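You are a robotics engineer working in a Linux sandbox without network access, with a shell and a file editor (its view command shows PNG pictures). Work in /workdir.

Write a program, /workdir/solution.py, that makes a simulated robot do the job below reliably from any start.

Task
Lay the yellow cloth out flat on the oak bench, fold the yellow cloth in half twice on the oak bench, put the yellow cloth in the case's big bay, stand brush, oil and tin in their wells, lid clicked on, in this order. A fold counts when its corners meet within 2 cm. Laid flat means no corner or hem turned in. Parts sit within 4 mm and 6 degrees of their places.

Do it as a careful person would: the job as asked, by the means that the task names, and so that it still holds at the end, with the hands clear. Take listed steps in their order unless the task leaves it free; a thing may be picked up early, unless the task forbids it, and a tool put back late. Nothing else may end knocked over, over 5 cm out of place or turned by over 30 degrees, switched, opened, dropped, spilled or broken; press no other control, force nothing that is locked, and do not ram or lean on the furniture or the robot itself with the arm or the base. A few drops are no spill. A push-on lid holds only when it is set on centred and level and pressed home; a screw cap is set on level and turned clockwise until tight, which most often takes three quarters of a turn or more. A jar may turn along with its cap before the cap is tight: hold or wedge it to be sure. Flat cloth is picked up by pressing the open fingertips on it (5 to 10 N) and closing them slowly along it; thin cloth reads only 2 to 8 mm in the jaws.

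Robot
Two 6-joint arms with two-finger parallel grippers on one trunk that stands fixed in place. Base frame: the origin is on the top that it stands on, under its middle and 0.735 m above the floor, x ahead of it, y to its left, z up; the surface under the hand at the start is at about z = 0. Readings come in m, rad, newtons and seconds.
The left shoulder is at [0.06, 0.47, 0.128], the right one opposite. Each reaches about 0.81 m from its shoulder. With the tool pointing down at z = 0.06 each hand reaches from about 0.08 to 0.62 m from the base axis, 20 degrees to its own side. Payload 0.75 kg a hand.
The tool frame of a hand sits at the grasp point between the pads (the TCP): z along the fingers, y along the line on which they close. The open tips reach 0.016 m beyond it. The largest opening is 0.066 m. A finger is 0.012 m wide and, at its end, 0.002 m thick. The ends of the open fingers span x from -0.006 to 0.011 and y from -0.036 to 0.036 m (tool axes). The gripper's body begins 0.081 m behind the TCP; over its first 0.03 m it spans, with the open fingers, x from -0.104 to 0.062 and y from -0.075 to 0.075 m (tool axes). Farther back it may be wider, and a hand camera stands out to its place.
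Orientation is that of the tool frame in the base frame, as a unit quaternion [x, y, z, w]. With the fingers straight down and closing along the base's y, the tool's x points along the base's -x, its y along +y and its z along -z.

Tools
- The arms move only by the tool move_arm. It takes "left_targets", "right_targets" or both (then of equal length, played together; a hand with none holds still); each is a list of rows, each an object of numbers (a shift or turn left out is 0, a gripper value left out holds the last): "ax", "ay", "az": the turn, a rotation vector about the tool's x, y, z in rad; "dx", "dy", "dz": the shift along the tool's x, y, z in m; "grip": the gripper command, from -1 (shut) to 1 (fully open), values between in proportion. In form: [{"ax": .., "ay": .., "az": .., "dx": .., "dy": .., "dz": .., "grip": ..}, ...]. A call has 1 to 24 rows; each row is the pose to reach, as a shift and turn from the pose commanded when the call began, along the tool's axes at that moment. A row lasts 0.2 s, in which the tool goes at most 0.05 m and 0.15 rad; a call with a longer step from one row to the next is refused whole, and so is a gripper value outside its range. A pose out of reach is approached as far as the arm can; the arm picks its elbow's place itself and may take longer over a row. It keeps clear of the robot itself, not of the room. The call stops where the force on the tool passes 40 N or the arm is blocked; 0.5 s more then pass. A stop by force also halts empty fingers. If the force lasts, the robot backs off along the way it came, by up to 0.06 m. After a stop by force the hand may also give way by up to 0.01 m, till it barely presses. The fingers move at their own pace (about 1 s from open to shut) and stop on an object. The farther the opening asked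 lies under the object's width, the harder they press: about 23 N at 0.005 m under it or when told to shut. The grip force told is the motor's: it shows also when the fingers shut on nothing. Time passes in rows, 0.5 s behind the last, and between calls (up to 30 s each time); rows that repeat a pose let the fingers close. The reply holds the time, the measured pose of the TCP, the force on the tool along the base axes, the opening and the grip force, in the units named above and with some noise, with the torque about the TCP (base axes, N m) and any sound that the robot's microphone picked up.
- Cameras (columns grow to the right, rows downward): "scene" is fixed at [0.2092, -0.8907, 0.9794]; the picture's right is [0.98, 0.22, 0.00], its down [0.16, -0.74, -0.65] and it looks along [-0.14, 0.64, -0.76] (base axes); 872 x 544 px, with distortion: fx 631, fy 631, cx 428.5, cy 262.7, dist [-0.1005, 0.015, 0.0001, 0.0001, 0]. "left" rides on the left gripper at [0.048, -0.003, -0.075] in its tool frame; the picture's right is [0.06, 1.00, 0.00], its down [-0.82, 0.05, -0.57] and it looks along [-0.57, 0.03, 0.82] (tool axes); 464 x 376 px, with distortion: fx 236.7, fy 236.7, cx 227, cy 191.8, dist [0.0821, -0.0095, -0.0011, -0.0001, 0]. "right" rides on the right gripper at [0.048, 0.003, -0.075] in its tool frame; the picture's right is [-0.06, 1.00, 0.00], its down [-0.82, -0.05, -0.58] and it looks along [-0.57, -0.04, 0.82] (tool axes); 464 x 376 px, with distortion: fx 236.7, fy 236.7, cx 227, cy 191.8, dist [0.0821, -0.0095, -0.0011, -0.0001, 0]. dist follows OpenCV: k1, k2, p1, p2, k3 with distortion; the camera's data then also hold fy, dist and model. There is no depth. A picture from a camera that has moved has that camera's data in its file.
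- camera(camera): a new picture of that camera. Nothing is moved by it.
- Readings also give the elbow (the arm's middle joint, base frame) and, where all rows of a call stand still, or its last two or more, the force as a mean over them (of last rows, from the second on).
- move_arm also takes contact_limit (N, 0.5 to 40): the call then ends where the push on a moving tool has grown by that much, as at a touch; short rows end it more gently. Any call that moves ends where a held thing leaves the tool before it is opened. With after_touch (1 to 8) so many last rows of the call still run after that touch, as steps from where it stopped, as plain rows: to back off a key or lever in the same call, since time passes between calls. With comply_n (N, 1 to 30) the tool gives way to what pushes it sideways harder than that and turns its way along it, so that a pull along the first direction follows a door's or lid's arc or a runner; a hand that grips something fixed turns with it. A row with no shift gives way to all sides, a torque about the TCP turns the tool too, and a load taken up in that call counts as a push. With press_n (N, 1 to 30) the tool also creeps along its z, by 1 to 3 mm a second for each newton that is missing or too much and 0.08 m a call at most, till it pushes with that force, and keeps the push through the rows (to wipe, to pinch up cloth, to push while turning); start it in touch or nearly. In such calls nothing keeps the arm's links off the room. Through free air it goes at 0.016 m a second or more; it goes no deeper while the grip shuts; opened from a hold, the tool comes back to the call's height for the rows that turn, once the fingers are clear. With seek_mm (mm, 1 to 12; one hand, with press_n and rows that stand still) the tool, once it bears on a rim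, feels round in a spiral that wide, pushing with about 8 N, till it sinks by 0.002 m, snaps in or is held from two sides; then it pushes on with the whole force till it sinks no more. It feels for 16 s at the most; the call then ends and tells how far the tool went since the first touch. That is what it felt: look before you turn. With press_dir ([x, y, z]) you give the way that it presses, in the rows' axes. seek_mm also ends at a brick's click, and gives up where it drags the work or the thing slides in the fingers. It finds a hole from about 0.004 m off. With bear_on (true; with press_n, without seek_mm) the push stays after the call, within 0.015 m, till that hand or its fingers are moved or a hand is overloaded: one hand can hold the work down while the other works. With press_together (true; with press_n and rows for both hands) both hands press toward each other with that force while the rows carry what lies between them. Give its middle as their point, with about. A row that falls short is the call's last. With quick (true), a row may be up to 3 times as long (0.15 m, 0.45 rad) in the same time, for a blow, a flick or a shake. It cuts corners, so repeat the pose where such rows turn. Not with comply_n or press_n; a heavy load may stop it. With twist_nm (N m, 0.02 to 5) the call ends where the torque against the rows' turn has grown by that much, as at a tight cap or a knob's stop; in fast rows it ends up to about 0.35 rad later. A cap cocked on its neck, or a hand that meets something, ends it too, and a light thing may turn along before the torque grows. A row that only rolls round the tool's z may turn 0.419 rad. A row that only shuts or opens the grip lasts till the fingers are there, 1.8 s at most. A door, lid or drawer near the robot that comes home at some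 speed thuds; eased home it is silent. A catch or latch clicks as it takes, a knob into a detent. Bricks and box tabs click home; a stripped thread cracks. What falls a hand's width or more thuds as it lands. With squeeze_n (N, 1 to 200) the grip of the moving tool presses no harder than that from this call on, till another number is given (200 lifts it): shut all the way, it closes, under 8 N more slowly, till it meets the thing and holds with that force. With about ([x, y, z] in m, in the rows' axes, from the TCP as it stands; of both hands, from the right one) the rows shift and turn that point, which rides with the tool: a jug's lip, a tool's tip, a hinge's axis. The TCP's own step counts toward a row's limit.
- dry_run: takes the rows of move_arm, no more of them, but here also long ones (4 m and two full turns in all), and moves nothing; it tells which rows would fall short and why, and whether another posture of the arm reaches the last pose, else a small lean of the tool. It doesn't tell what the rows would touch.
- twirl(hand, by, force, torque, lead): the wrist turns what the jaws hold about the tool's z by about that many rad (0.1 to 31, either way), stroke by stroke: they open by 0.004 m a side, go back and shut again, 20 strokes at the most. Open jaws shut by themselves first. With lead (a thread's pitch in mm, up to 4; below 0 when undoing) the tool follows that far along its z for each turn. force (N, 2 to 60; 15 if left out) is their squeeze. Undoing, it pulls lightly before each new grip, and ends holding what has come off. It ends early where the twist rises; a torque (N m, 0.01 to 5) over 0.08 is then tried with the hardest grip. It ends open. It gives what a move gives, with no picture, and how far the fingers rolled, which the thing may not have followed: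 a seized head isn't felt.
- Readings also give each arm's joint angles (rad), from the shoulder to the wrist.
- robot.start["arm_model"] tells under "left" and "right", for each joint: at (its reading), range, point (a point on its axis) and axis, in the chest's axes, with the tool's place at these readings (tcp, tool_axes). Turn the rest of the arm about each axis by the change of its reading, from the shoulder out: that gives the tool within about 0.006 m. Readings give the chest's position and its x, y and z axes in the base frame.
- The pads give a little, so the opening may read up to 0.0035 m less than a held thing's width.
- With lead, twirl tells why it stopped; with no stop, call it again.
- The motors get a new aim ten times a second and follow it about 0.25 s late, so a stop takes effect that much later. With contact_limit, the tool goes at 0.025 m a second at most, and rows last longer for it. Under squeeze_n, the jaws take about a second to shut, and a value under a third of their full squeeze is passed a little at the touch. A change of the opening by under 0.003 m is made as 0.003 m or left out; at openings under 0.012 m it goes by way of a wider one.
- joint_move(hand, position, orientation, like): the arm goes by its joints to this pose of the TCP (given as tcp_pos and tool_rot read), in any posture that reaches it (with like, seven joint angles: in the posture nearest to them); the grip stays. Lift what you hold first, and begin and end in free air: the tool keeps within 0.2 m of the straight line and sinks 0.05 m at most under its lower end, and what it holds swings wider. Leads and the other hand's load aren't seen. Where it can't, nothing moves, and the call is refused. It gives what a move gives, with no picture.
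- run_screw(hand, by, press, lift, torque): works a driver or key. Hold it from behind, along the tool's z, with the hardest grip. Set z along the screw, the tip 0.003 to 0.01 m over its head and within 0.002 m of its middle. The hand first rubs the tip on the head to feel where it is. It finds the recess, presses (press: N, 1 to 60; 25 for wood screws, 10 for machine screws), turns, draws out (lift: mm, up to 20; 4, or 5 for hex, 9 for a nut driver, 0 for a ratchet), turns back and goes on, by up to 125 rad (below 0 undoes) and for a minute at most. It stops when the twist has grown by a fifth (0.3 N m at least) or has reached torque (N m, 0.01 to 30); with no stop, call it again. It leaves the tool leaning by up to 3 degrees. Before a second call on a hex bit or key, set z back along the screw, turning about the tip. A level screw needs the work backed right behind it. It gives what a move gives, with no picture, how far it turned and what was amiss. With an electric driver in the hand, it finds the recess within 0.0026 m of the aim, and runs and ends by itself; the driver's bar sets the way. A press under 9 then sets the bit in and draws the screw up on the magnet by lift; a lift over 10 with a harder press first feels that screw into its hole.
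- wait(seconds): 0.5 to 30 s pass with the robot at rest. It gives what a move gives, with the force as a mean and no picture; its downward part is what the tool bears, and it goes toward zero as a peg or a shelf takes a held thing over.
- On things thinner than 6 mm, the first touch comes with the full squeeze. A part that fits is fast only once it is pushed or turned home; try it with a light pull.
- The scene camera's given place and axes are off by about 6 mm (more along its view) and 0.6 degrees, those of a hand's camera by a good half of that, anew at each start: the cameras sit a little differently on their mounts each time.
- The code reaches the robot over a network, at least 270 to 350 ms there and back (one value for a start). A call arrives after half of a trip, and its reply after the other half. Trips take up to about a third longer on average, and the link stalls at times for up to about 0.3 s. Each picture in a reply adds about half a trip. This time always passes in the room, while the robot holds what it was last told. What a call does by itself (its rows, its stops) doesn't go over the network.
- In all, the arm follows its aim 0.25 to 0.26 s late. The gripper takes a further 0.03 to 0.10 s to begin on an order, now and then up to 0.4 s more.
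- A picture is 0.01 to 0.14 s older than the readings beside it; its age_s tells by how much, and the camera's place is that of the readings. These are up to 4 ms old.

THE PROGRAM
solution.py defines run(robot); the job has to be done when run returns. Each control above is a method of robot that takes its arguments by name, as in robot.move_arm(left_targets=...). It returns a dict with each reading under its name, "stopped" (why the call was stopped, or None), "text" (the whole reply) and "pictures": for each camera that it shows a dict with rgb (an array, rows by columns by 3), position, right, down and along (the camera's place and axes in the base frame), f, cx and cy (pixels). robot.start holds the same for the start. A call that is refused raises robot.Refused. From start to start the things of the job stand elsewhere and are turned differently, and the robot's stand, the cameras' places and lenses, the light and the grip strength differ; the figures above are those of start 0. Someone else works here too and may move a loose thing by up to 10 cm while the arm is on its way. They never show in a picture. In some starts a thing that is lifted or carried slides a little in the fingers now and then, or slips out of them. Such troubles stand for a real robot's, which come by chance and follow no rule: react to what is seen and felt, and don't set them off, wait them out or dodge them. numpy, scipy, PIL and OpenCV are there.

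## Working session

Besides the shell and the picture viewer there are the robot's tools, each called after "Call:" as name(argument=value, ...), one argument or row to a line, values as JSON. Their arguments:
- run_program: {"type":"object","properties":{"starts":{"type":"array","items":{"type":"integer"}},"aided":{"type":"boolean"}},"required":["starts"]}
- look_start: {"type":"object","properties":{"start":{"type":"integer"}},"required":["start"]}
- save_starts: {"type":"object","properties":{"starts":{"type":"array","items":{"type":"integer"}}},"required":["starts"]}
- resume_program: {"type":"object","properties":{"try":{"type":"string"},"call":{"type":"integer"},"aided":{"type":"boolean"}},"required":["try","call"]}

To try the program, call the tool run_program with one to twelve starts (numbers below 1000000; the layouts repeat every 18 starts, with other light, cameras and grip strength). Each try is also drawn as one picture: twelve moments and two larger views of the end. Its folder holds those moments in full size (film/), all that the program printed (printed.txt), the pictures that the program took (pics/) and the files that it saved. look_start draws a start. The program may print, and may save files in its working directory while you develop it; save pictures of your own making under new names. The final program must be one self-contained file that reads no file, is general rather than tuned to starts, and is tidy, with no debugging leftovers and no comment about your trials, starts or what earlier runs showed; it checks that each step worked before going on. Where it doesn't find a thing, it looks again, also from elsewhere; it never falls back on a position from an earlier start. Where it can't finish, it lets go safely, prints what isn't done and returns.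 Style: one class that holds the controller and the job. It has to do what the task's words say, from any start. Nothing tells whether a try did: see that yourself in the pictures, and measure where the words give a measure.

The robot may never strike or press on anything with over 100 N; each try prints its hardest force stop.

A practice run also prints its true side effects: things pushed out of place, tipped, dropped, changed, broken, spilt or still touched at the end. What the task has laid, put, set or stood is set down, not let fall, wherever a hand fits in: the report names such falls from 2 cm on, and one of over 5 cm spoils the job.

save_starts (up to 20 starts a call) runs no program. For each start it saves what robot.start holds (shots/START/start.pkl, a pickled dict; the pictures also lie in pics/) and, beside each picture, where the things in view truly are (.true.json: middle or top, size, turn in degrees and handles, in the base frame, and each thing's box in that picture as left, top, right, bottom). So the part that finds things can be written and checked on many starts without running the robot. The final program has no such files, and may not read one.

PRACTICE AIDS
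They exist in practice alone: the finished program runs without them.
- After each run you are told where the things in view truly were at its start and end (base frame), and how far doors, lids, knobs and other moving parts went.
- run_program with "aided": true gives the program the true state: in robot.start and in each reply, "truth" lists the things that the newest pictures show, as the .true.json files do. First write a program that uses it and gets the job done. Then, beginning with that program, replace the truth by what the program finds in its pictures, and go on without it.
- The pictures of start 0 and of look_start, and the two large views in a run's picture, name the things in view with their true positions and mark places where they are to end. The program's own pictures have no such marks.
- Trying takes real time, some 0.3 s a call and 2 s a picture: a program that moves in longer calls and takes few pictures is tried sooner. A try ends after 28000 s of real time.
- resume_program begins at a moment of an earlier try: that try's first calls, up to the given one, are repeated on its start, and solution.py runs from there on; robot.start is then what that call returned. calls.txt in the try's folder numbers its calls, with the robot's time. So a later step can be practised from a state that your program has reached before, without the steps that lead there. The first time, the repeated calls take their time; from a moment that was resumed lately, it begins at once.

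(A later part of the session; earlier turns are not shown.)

Call:
run_program(
  starts=[2,3,4,7,13,14],
  aided=true,
)

```text
start 2: the program ran to its end; ended at 254 s after 105 calls; force stops 0; side effects: none; picture: runs/014_start2/film.png
truly, at the start (base frame, m): yellow cloth middle [0.191, 0.071, 0.016], its own corners [[0.175, 0.096, 0.001], [0.123, 0.018, 0.001], [0.254, -0.007, 0.001], [0.268, 0.199, 0.002]], 30% lying open; case's big bay top [0.287, -0.29, 0.005], turned -90.0 degrees; small wax tin middle [0.169, 0.306, 0.013], turned -39.0 degrees; small oil bottle middle [0.013, 0.286, 0.04], turned 151.0 degrees; round polish brush middle [0.383, 0.238, 0.032], turned 80.0 degrees; small wax tin lid middle [0.306, 0.433, 0.006], turned -13.0 degrees; small carton of corners middle [0.59, -0.481, 0.025], turned -86.0 degrees; small carton of zip pulls middle [0.59, -0.403, 0.029], turned -90.0 degrees; small carton of sliders middle [0.59, -0.325, 0.033], turned -93.0 degrees; small carton of clasps middle [0.59, 0.409, 0.029], turned -93.0 degrees; small carton of toggles middle [0.59, 0.331, 0.025], turned -85.0 degrees; small carton of strap ends middle [0.59, 0.487, 0.033], turned -91.0 degrees; care case middle [0.24, -0.29, 0.016], turned -90.0 degrees; small carton of key rings middle [0.59, 0.565, 0.025], turned -86.0 degrees
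truly, at the end (base frame, m): yellow cloth middle [0.33, 0.023, 0.001], its own corners [[0.176, -0.134, 0.001], [0.477, -0.119, 0.007], [0.484, 0.185, 0.005], [0.178, 0.166, 0.009]], 97% lying open; oak bench top [0.225, 0.035, 0.0], turned -90.0 degrees; case's big bay top [0.287, -0.29, 0.005], turned -90.0 degrees; small wax tin middle [0.169, 0.306, 0.013], turned -39.0 degrees; small oil bottle middle [0.013, 0.286, 0.04], turned 151.0 degrees; round polish brush middle [0.383, 0.238, 0.032], turned 80.0 degrees; small wax tin lid middle [0.306, 0.433, 0.006], turned -13.0 degrees; small carton of strap ends middle [0.59, 0.487, 0.033], turned -91.0 degrees; small carton of clasps middle [0.59, 0.409, 0.029], turned -93.0 degrees; small carton of key rings middle [0.59, 0.565, 0.025], turned -86.0 degrees; small carton of toggles middle [0.59, 0.331, 0.025], turned -85.0 degrees; care case middle [0.24, -0.29, 0.016], turned -90.0 degrees

start 3: the program ran to its end; ended at 266 s after 119 calls; force stops 1, the hardest at 40 N; side effects: none; picture: runs/014_start3/film.png
truly, at the start (base frame, m): yellow cloth middle [0.19, 0.047, 0.019], its own corners [[0.139, 0.078, 0.001], [0.138, -0.014, 0.001], [0.257, 0.028, 0.001], [0.238, 0.2, 0.001]], 28% lying open; oak bench top [0.225, 0.035, 0.0], turned -90.0 degrees; case's big bay top [0.287, -0.29, 0.005], turned -90.0 degrees; small wax tin middle [0.013, 0.24, 0.013], turned -141.0 degrees; small oil bottle middle [0.24, 0.362, 0.04], turned -108.0 degrees; round polish brush middle [0.26, 0.246, 0.032], turned 51.0 degrees; small wax tin lid middle [0.233, 0.436, 0.006], turned -157.0 degrees; small carton of corners middle [0.59, -0.481, 0.025], turned -86.0 degrees; small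 carton of zip pulls middle [0.59, -0.403, 0.029], turned -90.0 degrees; small carton of sliders middle [0.59, -0.325, 0.033], turned -93.0 degrees; care case middle [0.24, -0.29, 0.016], turned -90.0 degrees; small carton of toggles middle [0.59, 0.331, 0.025], turned -85.0 degrees; small carton of clasps middle [0.59, 0.409, 0.029], turned -93.0 degrees; small carton of strap ends middle [0.59, 0.487, 0.033], turned -91.0 degrees; small carton of key rings middle [0.59, 0.565, 0.025], turned -86.0 degrees
truly, at the end (base frame, m): yellow cloth middle [0.342, -0.009, 0.002], its own corners [[0.215, -0.174, 0.001], [0.515, -0.119, 0.001], [0.457, 0.178, 0.003], [0.161, 0.099, 0.011]], 93% lying open; oak bench top [0.225, 0.035, 0.0], turned -90.0 degrees; case's big bay top [0.287, -0.29, 0.005], turned -90.0 degrees; small wax tin middle [0.013, 0.24, 0.013], turned -141.0 degrees; small oil bottle middle [0.24, 0.362, 0.04], turned -108.0 degrees; round polish brush middle [0.26, 0.246, 0.032], turned 51.0 degrees; small wax tin lid middle [0.233, 0.436, 0.006], turned -157.0 degrees; care case middle [0.24, -0.29, 0.016], turned -90.0 degrees; small carton of toggles middle [0.59, 0.331, 0.025], turned -85.0 degrees; small carton of clasps middle [0.59, 0.409, 0.029], turned -93.0 degrees

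start 4: the program ran to its end; ended at 274 s after 110 calls; force stops 1, the hardest at 40 N; side effects: none; picture: runs/014_start4/film.png
truly, at the start (base frame, m): yellow cloth middle [0.21, 0.066, 0.022], its own corners [[0.178, 0.1, 0.001], [0.143, -0.011, 0.001], [0.245, 0.009, 0.001], [0.289, 0.169, 0.001]], 26% lying open; oak bench top [0.225, 0.035, 0.0], turned -90.0 degrees; case's big bay top [0.287, -0.29, 0.005], turned -90.0 degrees; small wax tin middle [0.179, 0.327, 0.013], turned 1.0 degrees; small oil bottle middle [0.396, 0.329, 0.04], turned -97.0 degrees; round polish brush middle [0.12, 0.235, 0.032], turned 133.0 degrees; small wax tin lid middle [0.021, 0.256, 0.006], turned -70.0 degrees; small carton of corners middle [0.59, -0.481, 0.025], turned -86.0 degrees; small carton of zip pulls middle [0.59, -0.403, 0.029], turned -90.0 degrees; small carton of sliders middle [0.59, -0.325, 0.033], turned -93.0 degrees; care case middle [0.24, -0.29, 0.016], turned -90.0 degrees; small carton of toggles middle [0.59, 0.331, 0.025], turned -85.0 degrees
truly, at the end (base frame, m): yellow cloth middle [0.252, 0.034, 0.001], its own corners [[0.402, -0.117, 0.001], [0.11, -0.117, 0.001], [0.107, 0.184, 0.01], [0.404, 0.182, 0.016]], 96% lying open; oak bench top [0.225, 0.035, 0.0], turned -90.0 degrees; case's big bay top [0.283, -0.295, 0.005], turned -89.0 degrees; small wax tin middle [0.179, 0.327, 0.013], turned 1.0 degrees; small oil bottle middle [0.396, 0.329, 0.04], turned -97.0 degrees; round polish brush middle [0.103, 0.26, 0.032], turned 132.0 degrees; small wax tin lid middle [0.021, 0.256, 0.006], turned -70.0 degrees; small carton of clasps middle [0.59, 0.409, 0.029], turned -93.0 degrees; small carton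 of key rings middle [0.59, 0.565, 0.025], turned -86.0 degrees; small carton of toggles middle [0.59, 0.331, 0.025], turned -85.0 degrees; care case middle [0.236, -0.296, 0.016], turned -89.0 degrees

start 7: the program ran to its end; ended at 291 s after 119 calls; force stops 0; side effects: none; picture: runs/014_start7/film.png
truly, at the start (base frame, m): yellow cloth middle [0.212, 0.015, 0.014], its own corners [[0.174, 0.025, 0.001], [0.156, -0.068, 0.001], [0.34, -0.016, 0.001], [0.203, 0.177, 0.001]], 37% lying open; oak bench top [0.225, 0.035, 0.0], turned -90.0 degrees; case's big bay top [0.287, -0.29, 0.005], turned -90.0 degrees; small wax tin middle [0.245, 0.31, 0.013], turned -106.0 degrees; small oil bottle middle [0.242, 0.413, 0.04], turned 41.0 degrees; round polish brush middle [0.06, 0.328, 0.032], turned -37.0 degrees; small wax tin lid middle [0.359, 0.243, 0.006], turned 74.0 degrees; small carton of corners middle [0.59, -0.481, 0.025], turned -86.0 degrees; small carton of zip pulls middle [0.59, -0.403, 0.029], turned -90.0 degrees; small carton of sliders middle [0.59, -0.325, 0.033], turned -93.0 degrees; care case middle [0.24, -0.29, 0.016], turned -90.0 degrees; small carton of toggles middle [0.59, 0.331, 0.025], turned -85.0 degrees
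truly, at the end (base frame, m): yellow cloth middle [0.226, 0.011, 0.001], its own corners [[0.074, -0.121, 0.001], [0.357, -0.148, 0.001], [0.388, 0.145, 0.017], [0.097, 0.157, 0.001]], 94% lying open; oak bench top [0.225, 0.035, 0.0], turned -90.0 degrees; case's big bay top [0.287, -0.29, 0.005], turned -90.0 degrees; small wax tin middle [0.245, 0.31, 0.013], turned -106.0 degrees; small oil bottle middle [0.242, 0.413, 0.04], turned 41.0 degrees; round polish brush middle [0.06, 0.328, 0.032], turned -37.0 degrees; small wax tin lid middle [0.359, 0.243, 0.006], turned 74.0 degrees; small carton of strap ends middle [0.59, 0.487, 0.033], turned -91.0 degrees; small carton of clasps middle [0.59, 0.409, 0.029], turned -93.0 degrees; small carton of key rings middle [0.59, 0.565, 0.025], turned -86.0 degrees; small carton of toggles middle [0.59, 0.331, 0.025], turned -85.0 degrees; care case middle [0.24, -0.29, 0.016], turned -90.0 degrees; small carton of sliders middle [0.59, -0.325, 0.033], turned -93.0 degrees; small carton of zip pulls middle [0.59, -0.403, 0.029], turned -90.0 degrees

start 13: the program ran to its end; ended at 321 s after 137 calls; force stops 2, the hardest at 56 N; side effects: none; picture: runs/014_start13/film.png
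truly, at the start (base frame, m): yellow cloth middle [0.238, 0.033, 0.016], its own corners [[0.206, 0.069, 0.001], [0.161, -0.026, 0.001], [0.299, -0.038, 0.001], [0.265, 0.174, 0.002]], 30% lying open; oak bench top [0.225, 0.035, 0.0], turned -90.0 degrees; small wax tin middle [-0.005, 0.255, 0.013], turned 74.0 degrees; small oil bottle middle [0.24, 0.317, 0.04], turned -78.0 degrees; round polish brush middle [0.412, 0.261, 0.032], turned -137.0 degrees; small wax tin lid middle [0.277, 0.457, 0.006], turned 69.0 degrees; small carton of corners middle [0.59, -0.481, 0.025], turned -86.0 degrees; small carton of zip pulls middle [0.59, -0.403, 0.029], turned -90.0 degrees; small carton of sliders middle [0.59, -0.325, 0.033], turned -93.0 degrees; care case middle [0.24, -0.29, 0.016], turned -90.0 degrees; small carton of toggles middle [0.59, 0.331, 0.025], turned -85.0 degrees; small carton of clasps middle [0.59, 0.409, 0.029], turned -93.0 degrees
truly, at the end (base frame, m): yellow cloth middle [0.338, 0.02, 0.001], its own corners [[0.177, 0.165, 0.001], [0.188, -0.144, 0.001], [0.497, -0.125, 0.001], [0.476, 0.179, 0.007]], 97% lying open; oak bench top [0.225, 0.035, 0.0], turned -90.0 degrees; case's big bay top [0.287, -0.29, 0.005], turned -90.0 degrees; small wax tin middle [-0.005, 0.255, 0.013], turned 74.0 degrees; small oil bottle middle [0.24, 0.317, 0.04], turned -78.0 degrees; round polish brush middle [0.412, 0.261, 0.032], turned -137.0 degrees; small wax tin lid middle [0.277, 0.457, 0.006], turned 69.0 degrees; small carton of strap ends middle [0.59, 0.487, 0.033], turned -91.0 degrees; small carton of clasps middle [0.59, 0.409, 0.029], turned -93.0 degrees; small carton of key rings middle [0.59, 0.565, 0.025], turned -86.0 degrees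; small carton of toggles middle [0.59, 0.331, 0.025], turned -85.0 degrees; care case middle [0.24, -0.29, 0.016], turned -90.0 degrees

start 14: the program ran to its end; ended at 356 s after 149 calls; force stops 0; side effects: none; picture: runs/014_start14/film.png
truly, at the start (base frame, m): yellow cloth middle [0.25, 0.006, 0.016], its own corners [[0.222, 0.043, 0.001], [0.184, -0.024, 0.001], [0.31, -0.057, 0.001], [0.319, 0.133, 0.002]], 30% lying open; oak bench top [0.225, 0.035, 0.0], turned -90.0 degrees; case's big bay top [0.287, -0.29, 0.005], turned -90.0 degrees; small wax tin middle [0.15, 0.326, 0.013], turned -158.0 degrees; small oil bottle middle [0.229, 0.303, 0.04], turned -89.0 degrees; round polish brush middle [0.45, 0.31, 0.032], turned 25.0 degrees; small wax tin lid middle [0.22, 0.422, 0.006], turned -60.0 degrees; small carton of corners middle [0.59, -0.481, 0.025], turned -86.0 degrees; small carton of zip pulls middle [0.59, -0.403, 0.029], turned -90.0 degrees; small carton of sliders middle [0.59, -0.325, 0.033], turned -93.0 degrees; care case middle [0.24, -0.29, 0.016], turned -90.0 degrees; small carton of toggles middle [0.59, 0.331, 0.025], turned -85.0 degrees; small carton of clasps middle [0.59, 0.409, 0.029], turned -93.0 degrees
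truly, at the end (base frame, m): yellow cloth middle [0.243, 0.017, 0.004], its own corners [[0.327, -0.142, 0.003], [0.114, -0.101, 0.014], [0.101, 0.18, 0.005], [0.404, 0.14, 0.004]], 84% lying open; oak bench top [0.225, 0.035, 0.0], turned -90.0 degrees; case's big bay top [0.287, -0.29, 0.005], turned -90.0 degrees; small wax tin middle [0.15, 0.326, 0.013], turned -158.0 degrees; small oil bottle middle [0.229, 0.303, 0.04], turned -89.0 degrees; round polish brush middle [0.45, 0.31, 0.032], turned 25.0 degrees; small wax tin lid middle [0.22, 0.422, 0.006], turned -60.0 degrees; small carton of strap ends middle [0.59, 0.487, 0.033], turned -91.0 degrees; small carton of clasps middle [0.59, 0.409, 0.029], turned -93.0 degrees; small carton of key rings middle [0.59, 0.565, 0.025], turned -86.0 degrees; small carton of toggles middle [0.59, 0.331, 0.025], turned -85.0 degrees; care case middle [0.24, -0.29, 0.016], turned -90.0 degrees
```

```bash
cd /workdir; for k in 2 3 4 7 13 14; do echo == $k; grep -a "!\|CLOTH\|area\|span\|pinch\|spread" runs/014_start$k/log.txt | grep -av "\['stops so far: [0-9]'\]" | sed 's/np.float64//g; s/array//g; s/CLOTH.*\]\] /CLOTH /; s/ rt=[0-9]*//; s/\(area 0.[0-9][0-9][0-9][0-9]\)[0-9]*/\1/; s/\(0\.[0-9][0-9][0-9][0-9]\)[0-9]*/\1/g' | cut -c1-150 | awk '/pinch/{print $1,$4,$(NF-7),$(NF-6),$(NF-5),$(NF-3),$(NF-2),$(NF-1),$NF;next}1' | tr '\n' ';' | tr -s ' '; echo; done; grep -a stretch runs/014_start2/log.txt | cut -d' ' -f4- | tr '\n' ';'; python3 dev/maps.py 2,3,4,7,13,14 8 250
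```

```text
== 2
[7 t=10] CLOTH 0.3 0.063;[7 t=10] area 0.0272 (([0.1305, 0.1577, 0.1847, 0.2406]), (0.0319), ([0.0154, 0.0005, 0.0049, 0.0412]));[11 left True 0.002 corner [128. 221. 195. 3.];[17 right 0.0015 corner dist 39. 82. 175. 163.];[22 t=46] span 0.1910;[27 t=60] spread True;[38 t=88] CLOTH 0.78 0.029;[38 t=88] area 0.0770 (([0.2598, 0.2721, 0.2857, 0.3179]), (0.0376), ([0.0178, 0.0469, 0.0177, 0.0068]));[42 left True 0.0018 corner [254. 249. 19. 281.];[48 right True 0.002 corner [218. 7. 247. 380.];[54 t=127] span 0.2876;[59 t=140] spread True;[72 t=171] CLOTH 0.97 0.017;[72 t=171] area 0.0966 (([0.3119, 0.3195, 0.3063, 0.3088]), (0.0074), ([0.0014, 0.0148, 0.005 , 0.0088]));[76 left True 0.0018 corner [414. 282. 19. 287.];[82 right True 0.002 corner [275. 15. 295. 395.];[87 t=209] span 0.3101;[92 t=222] spread True;[105 t=253] CLOTH 0.97 0.009;[105 t=253] area 0.0974 (([0.3125, 0.3089, 0.3204, 0.3094]), (0.0084), ([0.0098, 0.0015, 0.0161, 0.0005]));
== 3
[9 t=12] CLOTH 0.28 0.07;[9 t=12] area 0.0257 (([0.118 , 0.1043, 0.2392, 0.2809]), (0.0259), ([0.0054, 0.0039, 0.0047, 0.0596]));[12 t=22] ! ['stopped in row 9 (left hand): the held thing left the tool; the commanded pose is now the measured one'];[13 left True 0.0142 corner [120. 155. 81. 122.];[19 right True 0.0014 corner [107. 26. 91. 252.];[38 t=74] span 0.4245;[43 t=87] spread True;[51 t=100] CLOTH 0.42 0.043;[51 t=100] area 0.0405 (([0.226 , 0.226 , 0.2831, 0.1198]), (0.0180), ([0.0049, 0.003 , 0.0301, 0.0017]));[57 left True 0.0016 corner [141. 301. 84. 10.];[64 right 0.0016 corner dist 65. 191. 158. 207.];[69 t=146] span 0.2312;[74 t=164] spread True;[85 t=190] CLOTH 0.82 0.029;[85 t=190] area 0.0821 (([0.326 , 0.3188, 0.2885, 0.2254]), (0.0116), ([0.0024, 0.014 , 0.0025, 0.0028]));[89 left True 0.0014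 corner [321. 289. 8. 286.];[94 right False 0.0 corner [279. 29. 298. 411.];[99 right True 0.002 corner [251. 24. 282. 382.];[104 t=237] ! ['stops so far: 1, the hardest at 40 N', 'stopped in row 6 (right hand): the force on the tool passed its limit at 40 N (the readings;[104 t=237] span 0.3058;[105 t=239] ! ['stops so far: 1, the hardest at 40 N'];[106 t=242] ! ['stops so far: 1, the hardest at 40 N'];[107 t=245] ! ['stops so far: 1, the hardest at 40 N'];[108 t=247] ! ['stops so far: 1, the hardest at 40 N'];[109 t=249] ! ['stops so far: 1, the hardest at 40 N'];[109 t=249] spread True;[111 t=253] ! ['stops so far: 1, the hardest at 40 N'];[113 t=257] ! ['stops so far: 1, the hardest at 40 N'];[114 t=258] ! ['stops so far: 1, the hardest at 40 N'];[116 t=261] ! ['stops so far: 1, the hardest at 40 N'];[118 t=265] ! ['stops so far: 1, the hardest at 40 N'];[119 t=265] CLOTH 0.93 0.019;[119 t=265] area 0.0933 (([0.2934, 0.3047, 0.3278, 0.3034]), (0.0212), ([0.001 , 0.007 , 0.0192, 0.0029]));
== 4
[7 t=10] CLOTH 0.26 0.066;[7 t=10] area 0.0228 (([0.1137, 0.2301, 0.1161, 0.2013]), (0.0304), ([0.0038, 0.0054, 0.0398, 0.0034]));[11 left True 0.0017 corner [133. 235. 171. 16.];[17 right True 0.002 corner [124. 39. 88. 249.];[30 t=64] span 0.3881;[35 t=78] spread True;[44 t=96] CLOTH 0.52 0.034;[44 t=96] area 0.0506 (([0.3095, 0.3924, 0.2936, 0.1752]), (0.0436), ([0.0001, 0.1107, 0.0056, 0.0117]));[48 left True 0.0017 corner [290. 320. 250. 14.];[53 right 0.0 corner dist 15. 223. 53. 285.];[58 right 0.002 corner dist 21. 190. 25. 271.];[63 t=154] ! ['stops so far: 1, the hardest at 40 N', 'stopped in row 7 (right hand): the force on the tool passed its limit at 40 N (the readings ;[63 t=154] span 0.2832;[64 t=156] ! ['stops so far: 1, the hardest at 40 N'];[65 t=160] ! ['stops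 so far: 1, the hardest at 40 N'];[66 t=163] ! ['stops so far: 1, the hardest at 40 N'];[67 t=165] ! ['stops so far: 1, the hardest at 40 N'];[68 t=167] ! ['stops so far: 1, the hardest at 40 N'];[68 t=167] spread True;[70 t=171] ! ['stops so far: 1, the hardest at 40 N'];[71 t=174] ! ['stops so far: 1, the hardest at 40 N'];[73 t=178] ! ['stops so far: 1, the hardest at 40 N'];[74 t=181] ! ['stops so far: 1, the hardest at 40 N'];[76 t=185] ! ['stops so far: 1, the hardest at 40 N'];[78 t=189] ! ['stops so far: 1, the hardest at 40 N'];[79 t=192] ! ['stops so far: 1, the hardest at 40 N'];[80 t=192] CLOTH 0.8 0.024;[80 t=192] area 0.0803 (([0.3025, 0.3161, 0.2163, 0.3199]), (0.0202), ([0.0178, 0.0236, 0.0059, 0.0021]));[81 t=198] ! ['stops so far: 1, the hardest at 40 N'];[82 t=200] ! ['stops so far: 1, the hardest at 40 N'];[83 t=210] ! ['stops so far: 1, the hardest at 40 N'];[84 t=212] ! ['stops so far: 1, the hardest at 40 N'];[84 left True 0.0014 corner [391. 277. 10. 224.];[85 t=213] ! ['stops so far: 1, the hardest at 40 N'];[86 t=215] ! ['stops so far: 1, the hardest at 40 N'];[87 t=217] ! ['stops so far: 1, the hardest at 40 N'];[88 t=218] ! ['stops so far: 1, the hardest at 40 N'];[89 t=228] ! ['stops so far: 1, the hardest at 40 N'];[90 t=229] ! ['stops so far: 1, the hardest at 40 N'];[90 right True 0.0017 corner [271. 2. 276. 369.];[91 t=232] ! ['stops so far: 1, the hardest at 40 N'];[92 t=234] ! ['stops so far: 1, the hardest at 40 N'];[93 t=235] ! ['stops so far: 1, the hardest at 40 N'];[94 t=237] ! ['stops so far: 1, the hardest at 40 N'];[95 t=239] ! ['stops so far: 1, the hardest at 40 N'];[95 t=239] span 0.3029;[96 t=241] ! ['stops so far: 1, the hardest at 40 N'];[97 t=244] ! ['stops so far: 1, the hardest at 40 N'];[98 t=247] ! ['stops so far: 1,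 the hardest at 40 N'];[99 t=250] ! ['stops so far: 1, the hardest at 40 N'];[100 t=252] ! ['stops so far: 1, the hardest at 40 N'];[100 t=252] spread True;[102 t=256] ! ['stops so far: 1, the hardest at 40 N'];[103 t=260] ! ['stops so far: 1, the hardest at 40 N'];[104 t=263] ! ['stops so far: 1, the hardest at 40 N'];[106 t=266] ! ['stops so far: 1, the hardest at 40 N'];[108 t=270] ! ['stops so far: 1, the hardest at 40 N'];[109 t=274] ! ['stops so far: 1, the hardest at 40 N'];[110 t=274] CLOTH 0.96 0.016;[110 t=274] area 0.0949 (([0.2994, 0.312 , 0.3048, 0.3213]), (0.0082), ([0.0154, 0.0064, 0.0048, 0.0099]));
== 7
[9 t=13] CLOTH 0.37 0.047;[9 t=13] area 0.0352 (([0.0988, 0.1803, 0.301 , 0.31 ]), (0.0324), ([0.0059, 0.0012, 0.0006, 0.1028]));[13 left True 0.0018 corner [147. 241. 231. 5.];[20 right True 0.0028 corner [101. 20. 181. 241.];[30 t=65] span 0.3460;[35 t=78] spread True;[45 t=100] CLOTH 0.42 0.042;[45 t=100] area 0.0401 (([0.2473, 0.1481, 0.1471, 0.3962]), (0.0478), ([0.0143, 0.0006, 0.0053, 0.0326]));[50 left 0.0014 corner dist 36. 230. 19. 268.];[56 right True 0.0014 corner [186. 10. 229. 341.];[64 t=148] span 0.2926;[69 t=160] spread True;[81 t=186] CLOTH 0.97 0.018;[81 t=186] area 0.0970 (([0.3128, 0.3175, 0.3084, 0.3112]), (0.0143), ([0.0008, 0.0127, 0.0035, 0.0197]));[86 left True 0.0018 corner [278. 388. 286. 11.];[93 t=226] ! ['stopped in row 2 (right hand): the held thing left the tool; the commanded pose is now the measured one'];[93 right 0.0 corner dist 28. 271. 409. 288.];[98 right 0.0018 corner dist 26. 238. 364. 274.];[102 t=252] span 0.2810;[107 t=266] spread True;[119 t=291] CLOTH 0.94 0.02;[119 t=291] area 0.0944 (([0.3026, 0.3148, 0.3084, 0.3132]), (0.0179), ([0.0132, 0.0131, 0.004 , 0.0229]));
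== 13
[47 t=96] CLOTH 0.3 0.061;[47 t=96] area 0.0276 (([0.135 , 0.2727, 0.1549, 0.1696]), (0.0361), ([0.0047, 0.0165, 0.0582, 0.0035]));[52 left True 0.0018 corner [113. 220. 209. 4.];[58 right True 0.0017 corner [102. 23. 126. 215.];[68 t=147] span 0.3205;[73 t=160] spread True;[83 t=183] CLOTH 0.53 0.042;[83 t=183] area 0.0509 (([0.1818, 0.2911, 0.2924, 0.2804]), (0.0446), ([0.0017, 0.0663, 0.0051, 0.0331]));[88 left True 0.0015 corner [116. 230. 20. 260.];[92 t=209] ! ['stops so far: 1, the hardest at 56 N', 'stopped in row 3 (right hand): the force on the tool passed its limit at 56 N (the readings ;[92 right False 0.0417 corner [103. 18. 214. 354.];[93 t=211] ! ['stops so far: 1, the hardest at 56 N'];[94 t=213] ! ['stops so far: 1, the hardest at 56 N'];[95 t=214] ! ['stops so far: 2, the hardest at 56 N', 'stopped in row 5 (right hand): the force on the tool passed its limit at 51 N (the readings ;[95 right 0.0575 corner dist 93. 28. 205. 341.];[96 t=216] ! ['stops so far: 2, the hardest at 56 N'];[97 t=219] ! ['stops so far: 2, the hardest at 56 N'];[97 t=219] spread False;[99 t=223] ! ['stops so far: 2, the hardest at 56 N'];[100 t=225] ! ['stops so far: 2, the hardest at 56 N'];[102 t=228] ! ['stops so far: 2, the hardest at 56 N'];[104 t=232] ! ['stops so far: 2, the hardest at 56 N'];[105 t=236] ! ['stops so far: 2, the hardest at 56 N'];[106 t=236] CLOTH 0.58 0.041;[106 t=236] area 0.0559 (([0.1505, 0.2971, 0.3101, 0.3016]), (0.0389), ([0.0053, 0.0554, 0.0098, 0.0267]));[107 t=242] ! ['stops so far: 2, the hardest at 56 N'];[108 t=244] ! ['stops so far: 2, the hardest at 56 N'];[109 t=253] ! ['stops so far: 2, the hardest at 56 N'];[110 t=255] ! ['stops so far: 2, the hardest at 56 N'];[110 left True 0.0015 corner [264. 351. 274. 14.];[111 t=257] ! ['stops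 so far: 2, the hardest at 56 N'];[112 t=260] ! ['stops so far: 2, the hardest at 56 N'];[113 t=262] ! ['stops so far: 2, the hardest at 56 N'];[114 t=267] ! ['stops so far: 2, the hardest at 56 N'];[115 t=268] ! ['stops so far: 2, the hardest at 56 N'];[115 right True 0.0015 corner [122. 237. 14. 279.];[116 t=273] ! ['stops so far: 2, the hardest at 56 N'];[117 t=275] ! ['stops so far: 2, the hardest at 56 N'];[118 t=277] ! ['stops so far: 2, the hardest at 56 N'];[119 t=278] ! ['stops so far: 2, the hardest at 56 N'];[120 t=280] ! ['stops so far: 2, the hardest at 56 N'];[120 t=280] span 0.3033;[121 t=282] ! ['stops so far: 2, the hardest at 56 N'];[122 t=286] ! ['stops so far: 2, the hardest at 56 N'];[123 t=289] ! ['stops so far: 2, the hardest at 56 N'];[124 t=291] ! ['stops so far: 2, the hardest at 56 N'];[125 t=293] ! ['stops so far: 2, the hardest at 56 N'];[125 t=293] spread True;[127 t=298] ! ['stops so far: 2, the hardest at 56 N'];[128 t=300] ! ['stops so far: 2, the hardest at 56 N'];[130 t=305] ! ['stops so far: 2, the hardest at 56 N'];[131 t=309] ! ['stops so far: 2, the hardest at 56 N'];[133 t=313] ! ['stops so far: 2, the hardest at 56 N'];[135 t=318] ! ['stops so far: 2, the hardest at 56 N'];[136 t=320] ! ['stops so far: 2, the hardest at 56 N'];[137 t=320] CLOTH 0.97 0.011;[137 t=320] area 0.0962 (([0.3086, 0.3108, 0.315 , 0.3097]), (0.0075), ([0.0004, 0.0028, 0.0033, 0.0125]));
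== 14
[47 t=93] CLOTH 0.3 0.051;[47 t=93] area 0.0285 (([0.1103, 0.2189, 0.1707, 0.2055]), (0.0308), ([0.011 , 0.0003, 0.0304, 0.0109]));[52 left True 0.0019 corner [123. 198. 179. 4.];[58 right True 0.0016 corner [133. 134. 27. 181.];[69 t=147] span 0.2953;[74 t=160] spread True;[89 t=193] CLOTH 0.96 0.012;[89 t=193] area 0.0961 (([0.3121, 0.3028, 0.3213, 0.3083]), (0.0108), ([0.0023, 0.0055, 0.0127, 0.0099]));[93 left 0.0016 corner dist 2. 290. 407. 278.];[99 right True 0.0019 corner [290. 16. 280. 398.];[105 t=237] span 0.3319;[106 t=238] ! ['stopped in row 2 (left hand): the held thing left the tool; the commanded pose is now the measured one'];[110 t=249] spread False;[118 t=267] CLOTH 0.24 0.063;[118 t=267] area 0.0223 (([0.0708, 0.2389, 0.1239, 0.2683]), (0.0198), ([0.0193, 0.0128, 0.0231, 0.0241]));[124 left 0.0014 corner dist 18. 238. 29. 102.];[130 right True 0.0019 corner [230. 6. 256. 137.];[135 t=321] span 0.2573;[140 t=335] spread True;[149 t=355] CLOTH 0.84 0.032;[149 t=355] area 0.0822 (([0.299 , 0.2588, 0.3171, 0.2797]), (0.0320), ([0.0027, 0.021 , 0.0131, 0.0031]));
stretch [ 0.1761  0.176  -9.65  ] 0.002 0.0015;stretch [ 0.1911  0.1867 13.5   ] 0.002 0.0015;stretch [0.2061 0.1921 6.85  ] 0.002 0.0015;stretch [ 0.2211  0.196  25.45  ] 0.002 0.0015;stretch [ 0.2571  0.2554 11.1   ] 0.0018 0.002;stretch [ 0.2721  0.2695 10.1   ] 0.0018 0.002;stretch [ 0.2871  0.2826 12.    ] 0.0018 0.002;stretch [ 0.3021  0.2877 17.7   ] 0.0018 0.002;stretch [ 0.3171  0.2926 23.4   ] 0.002 0.002;stretch [ 0.3006  0.2961 11.45  ] 0.0018 0.002;stretch [ 0.3156  0.3041 17.1   ] 0.0018 0.002;stretch [ 0.3306  0.3106 21.7   ] 0.0018 0.002;stretch [ 0.3456  0.3152 27.35  ] 0.0018 0.0018;
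```

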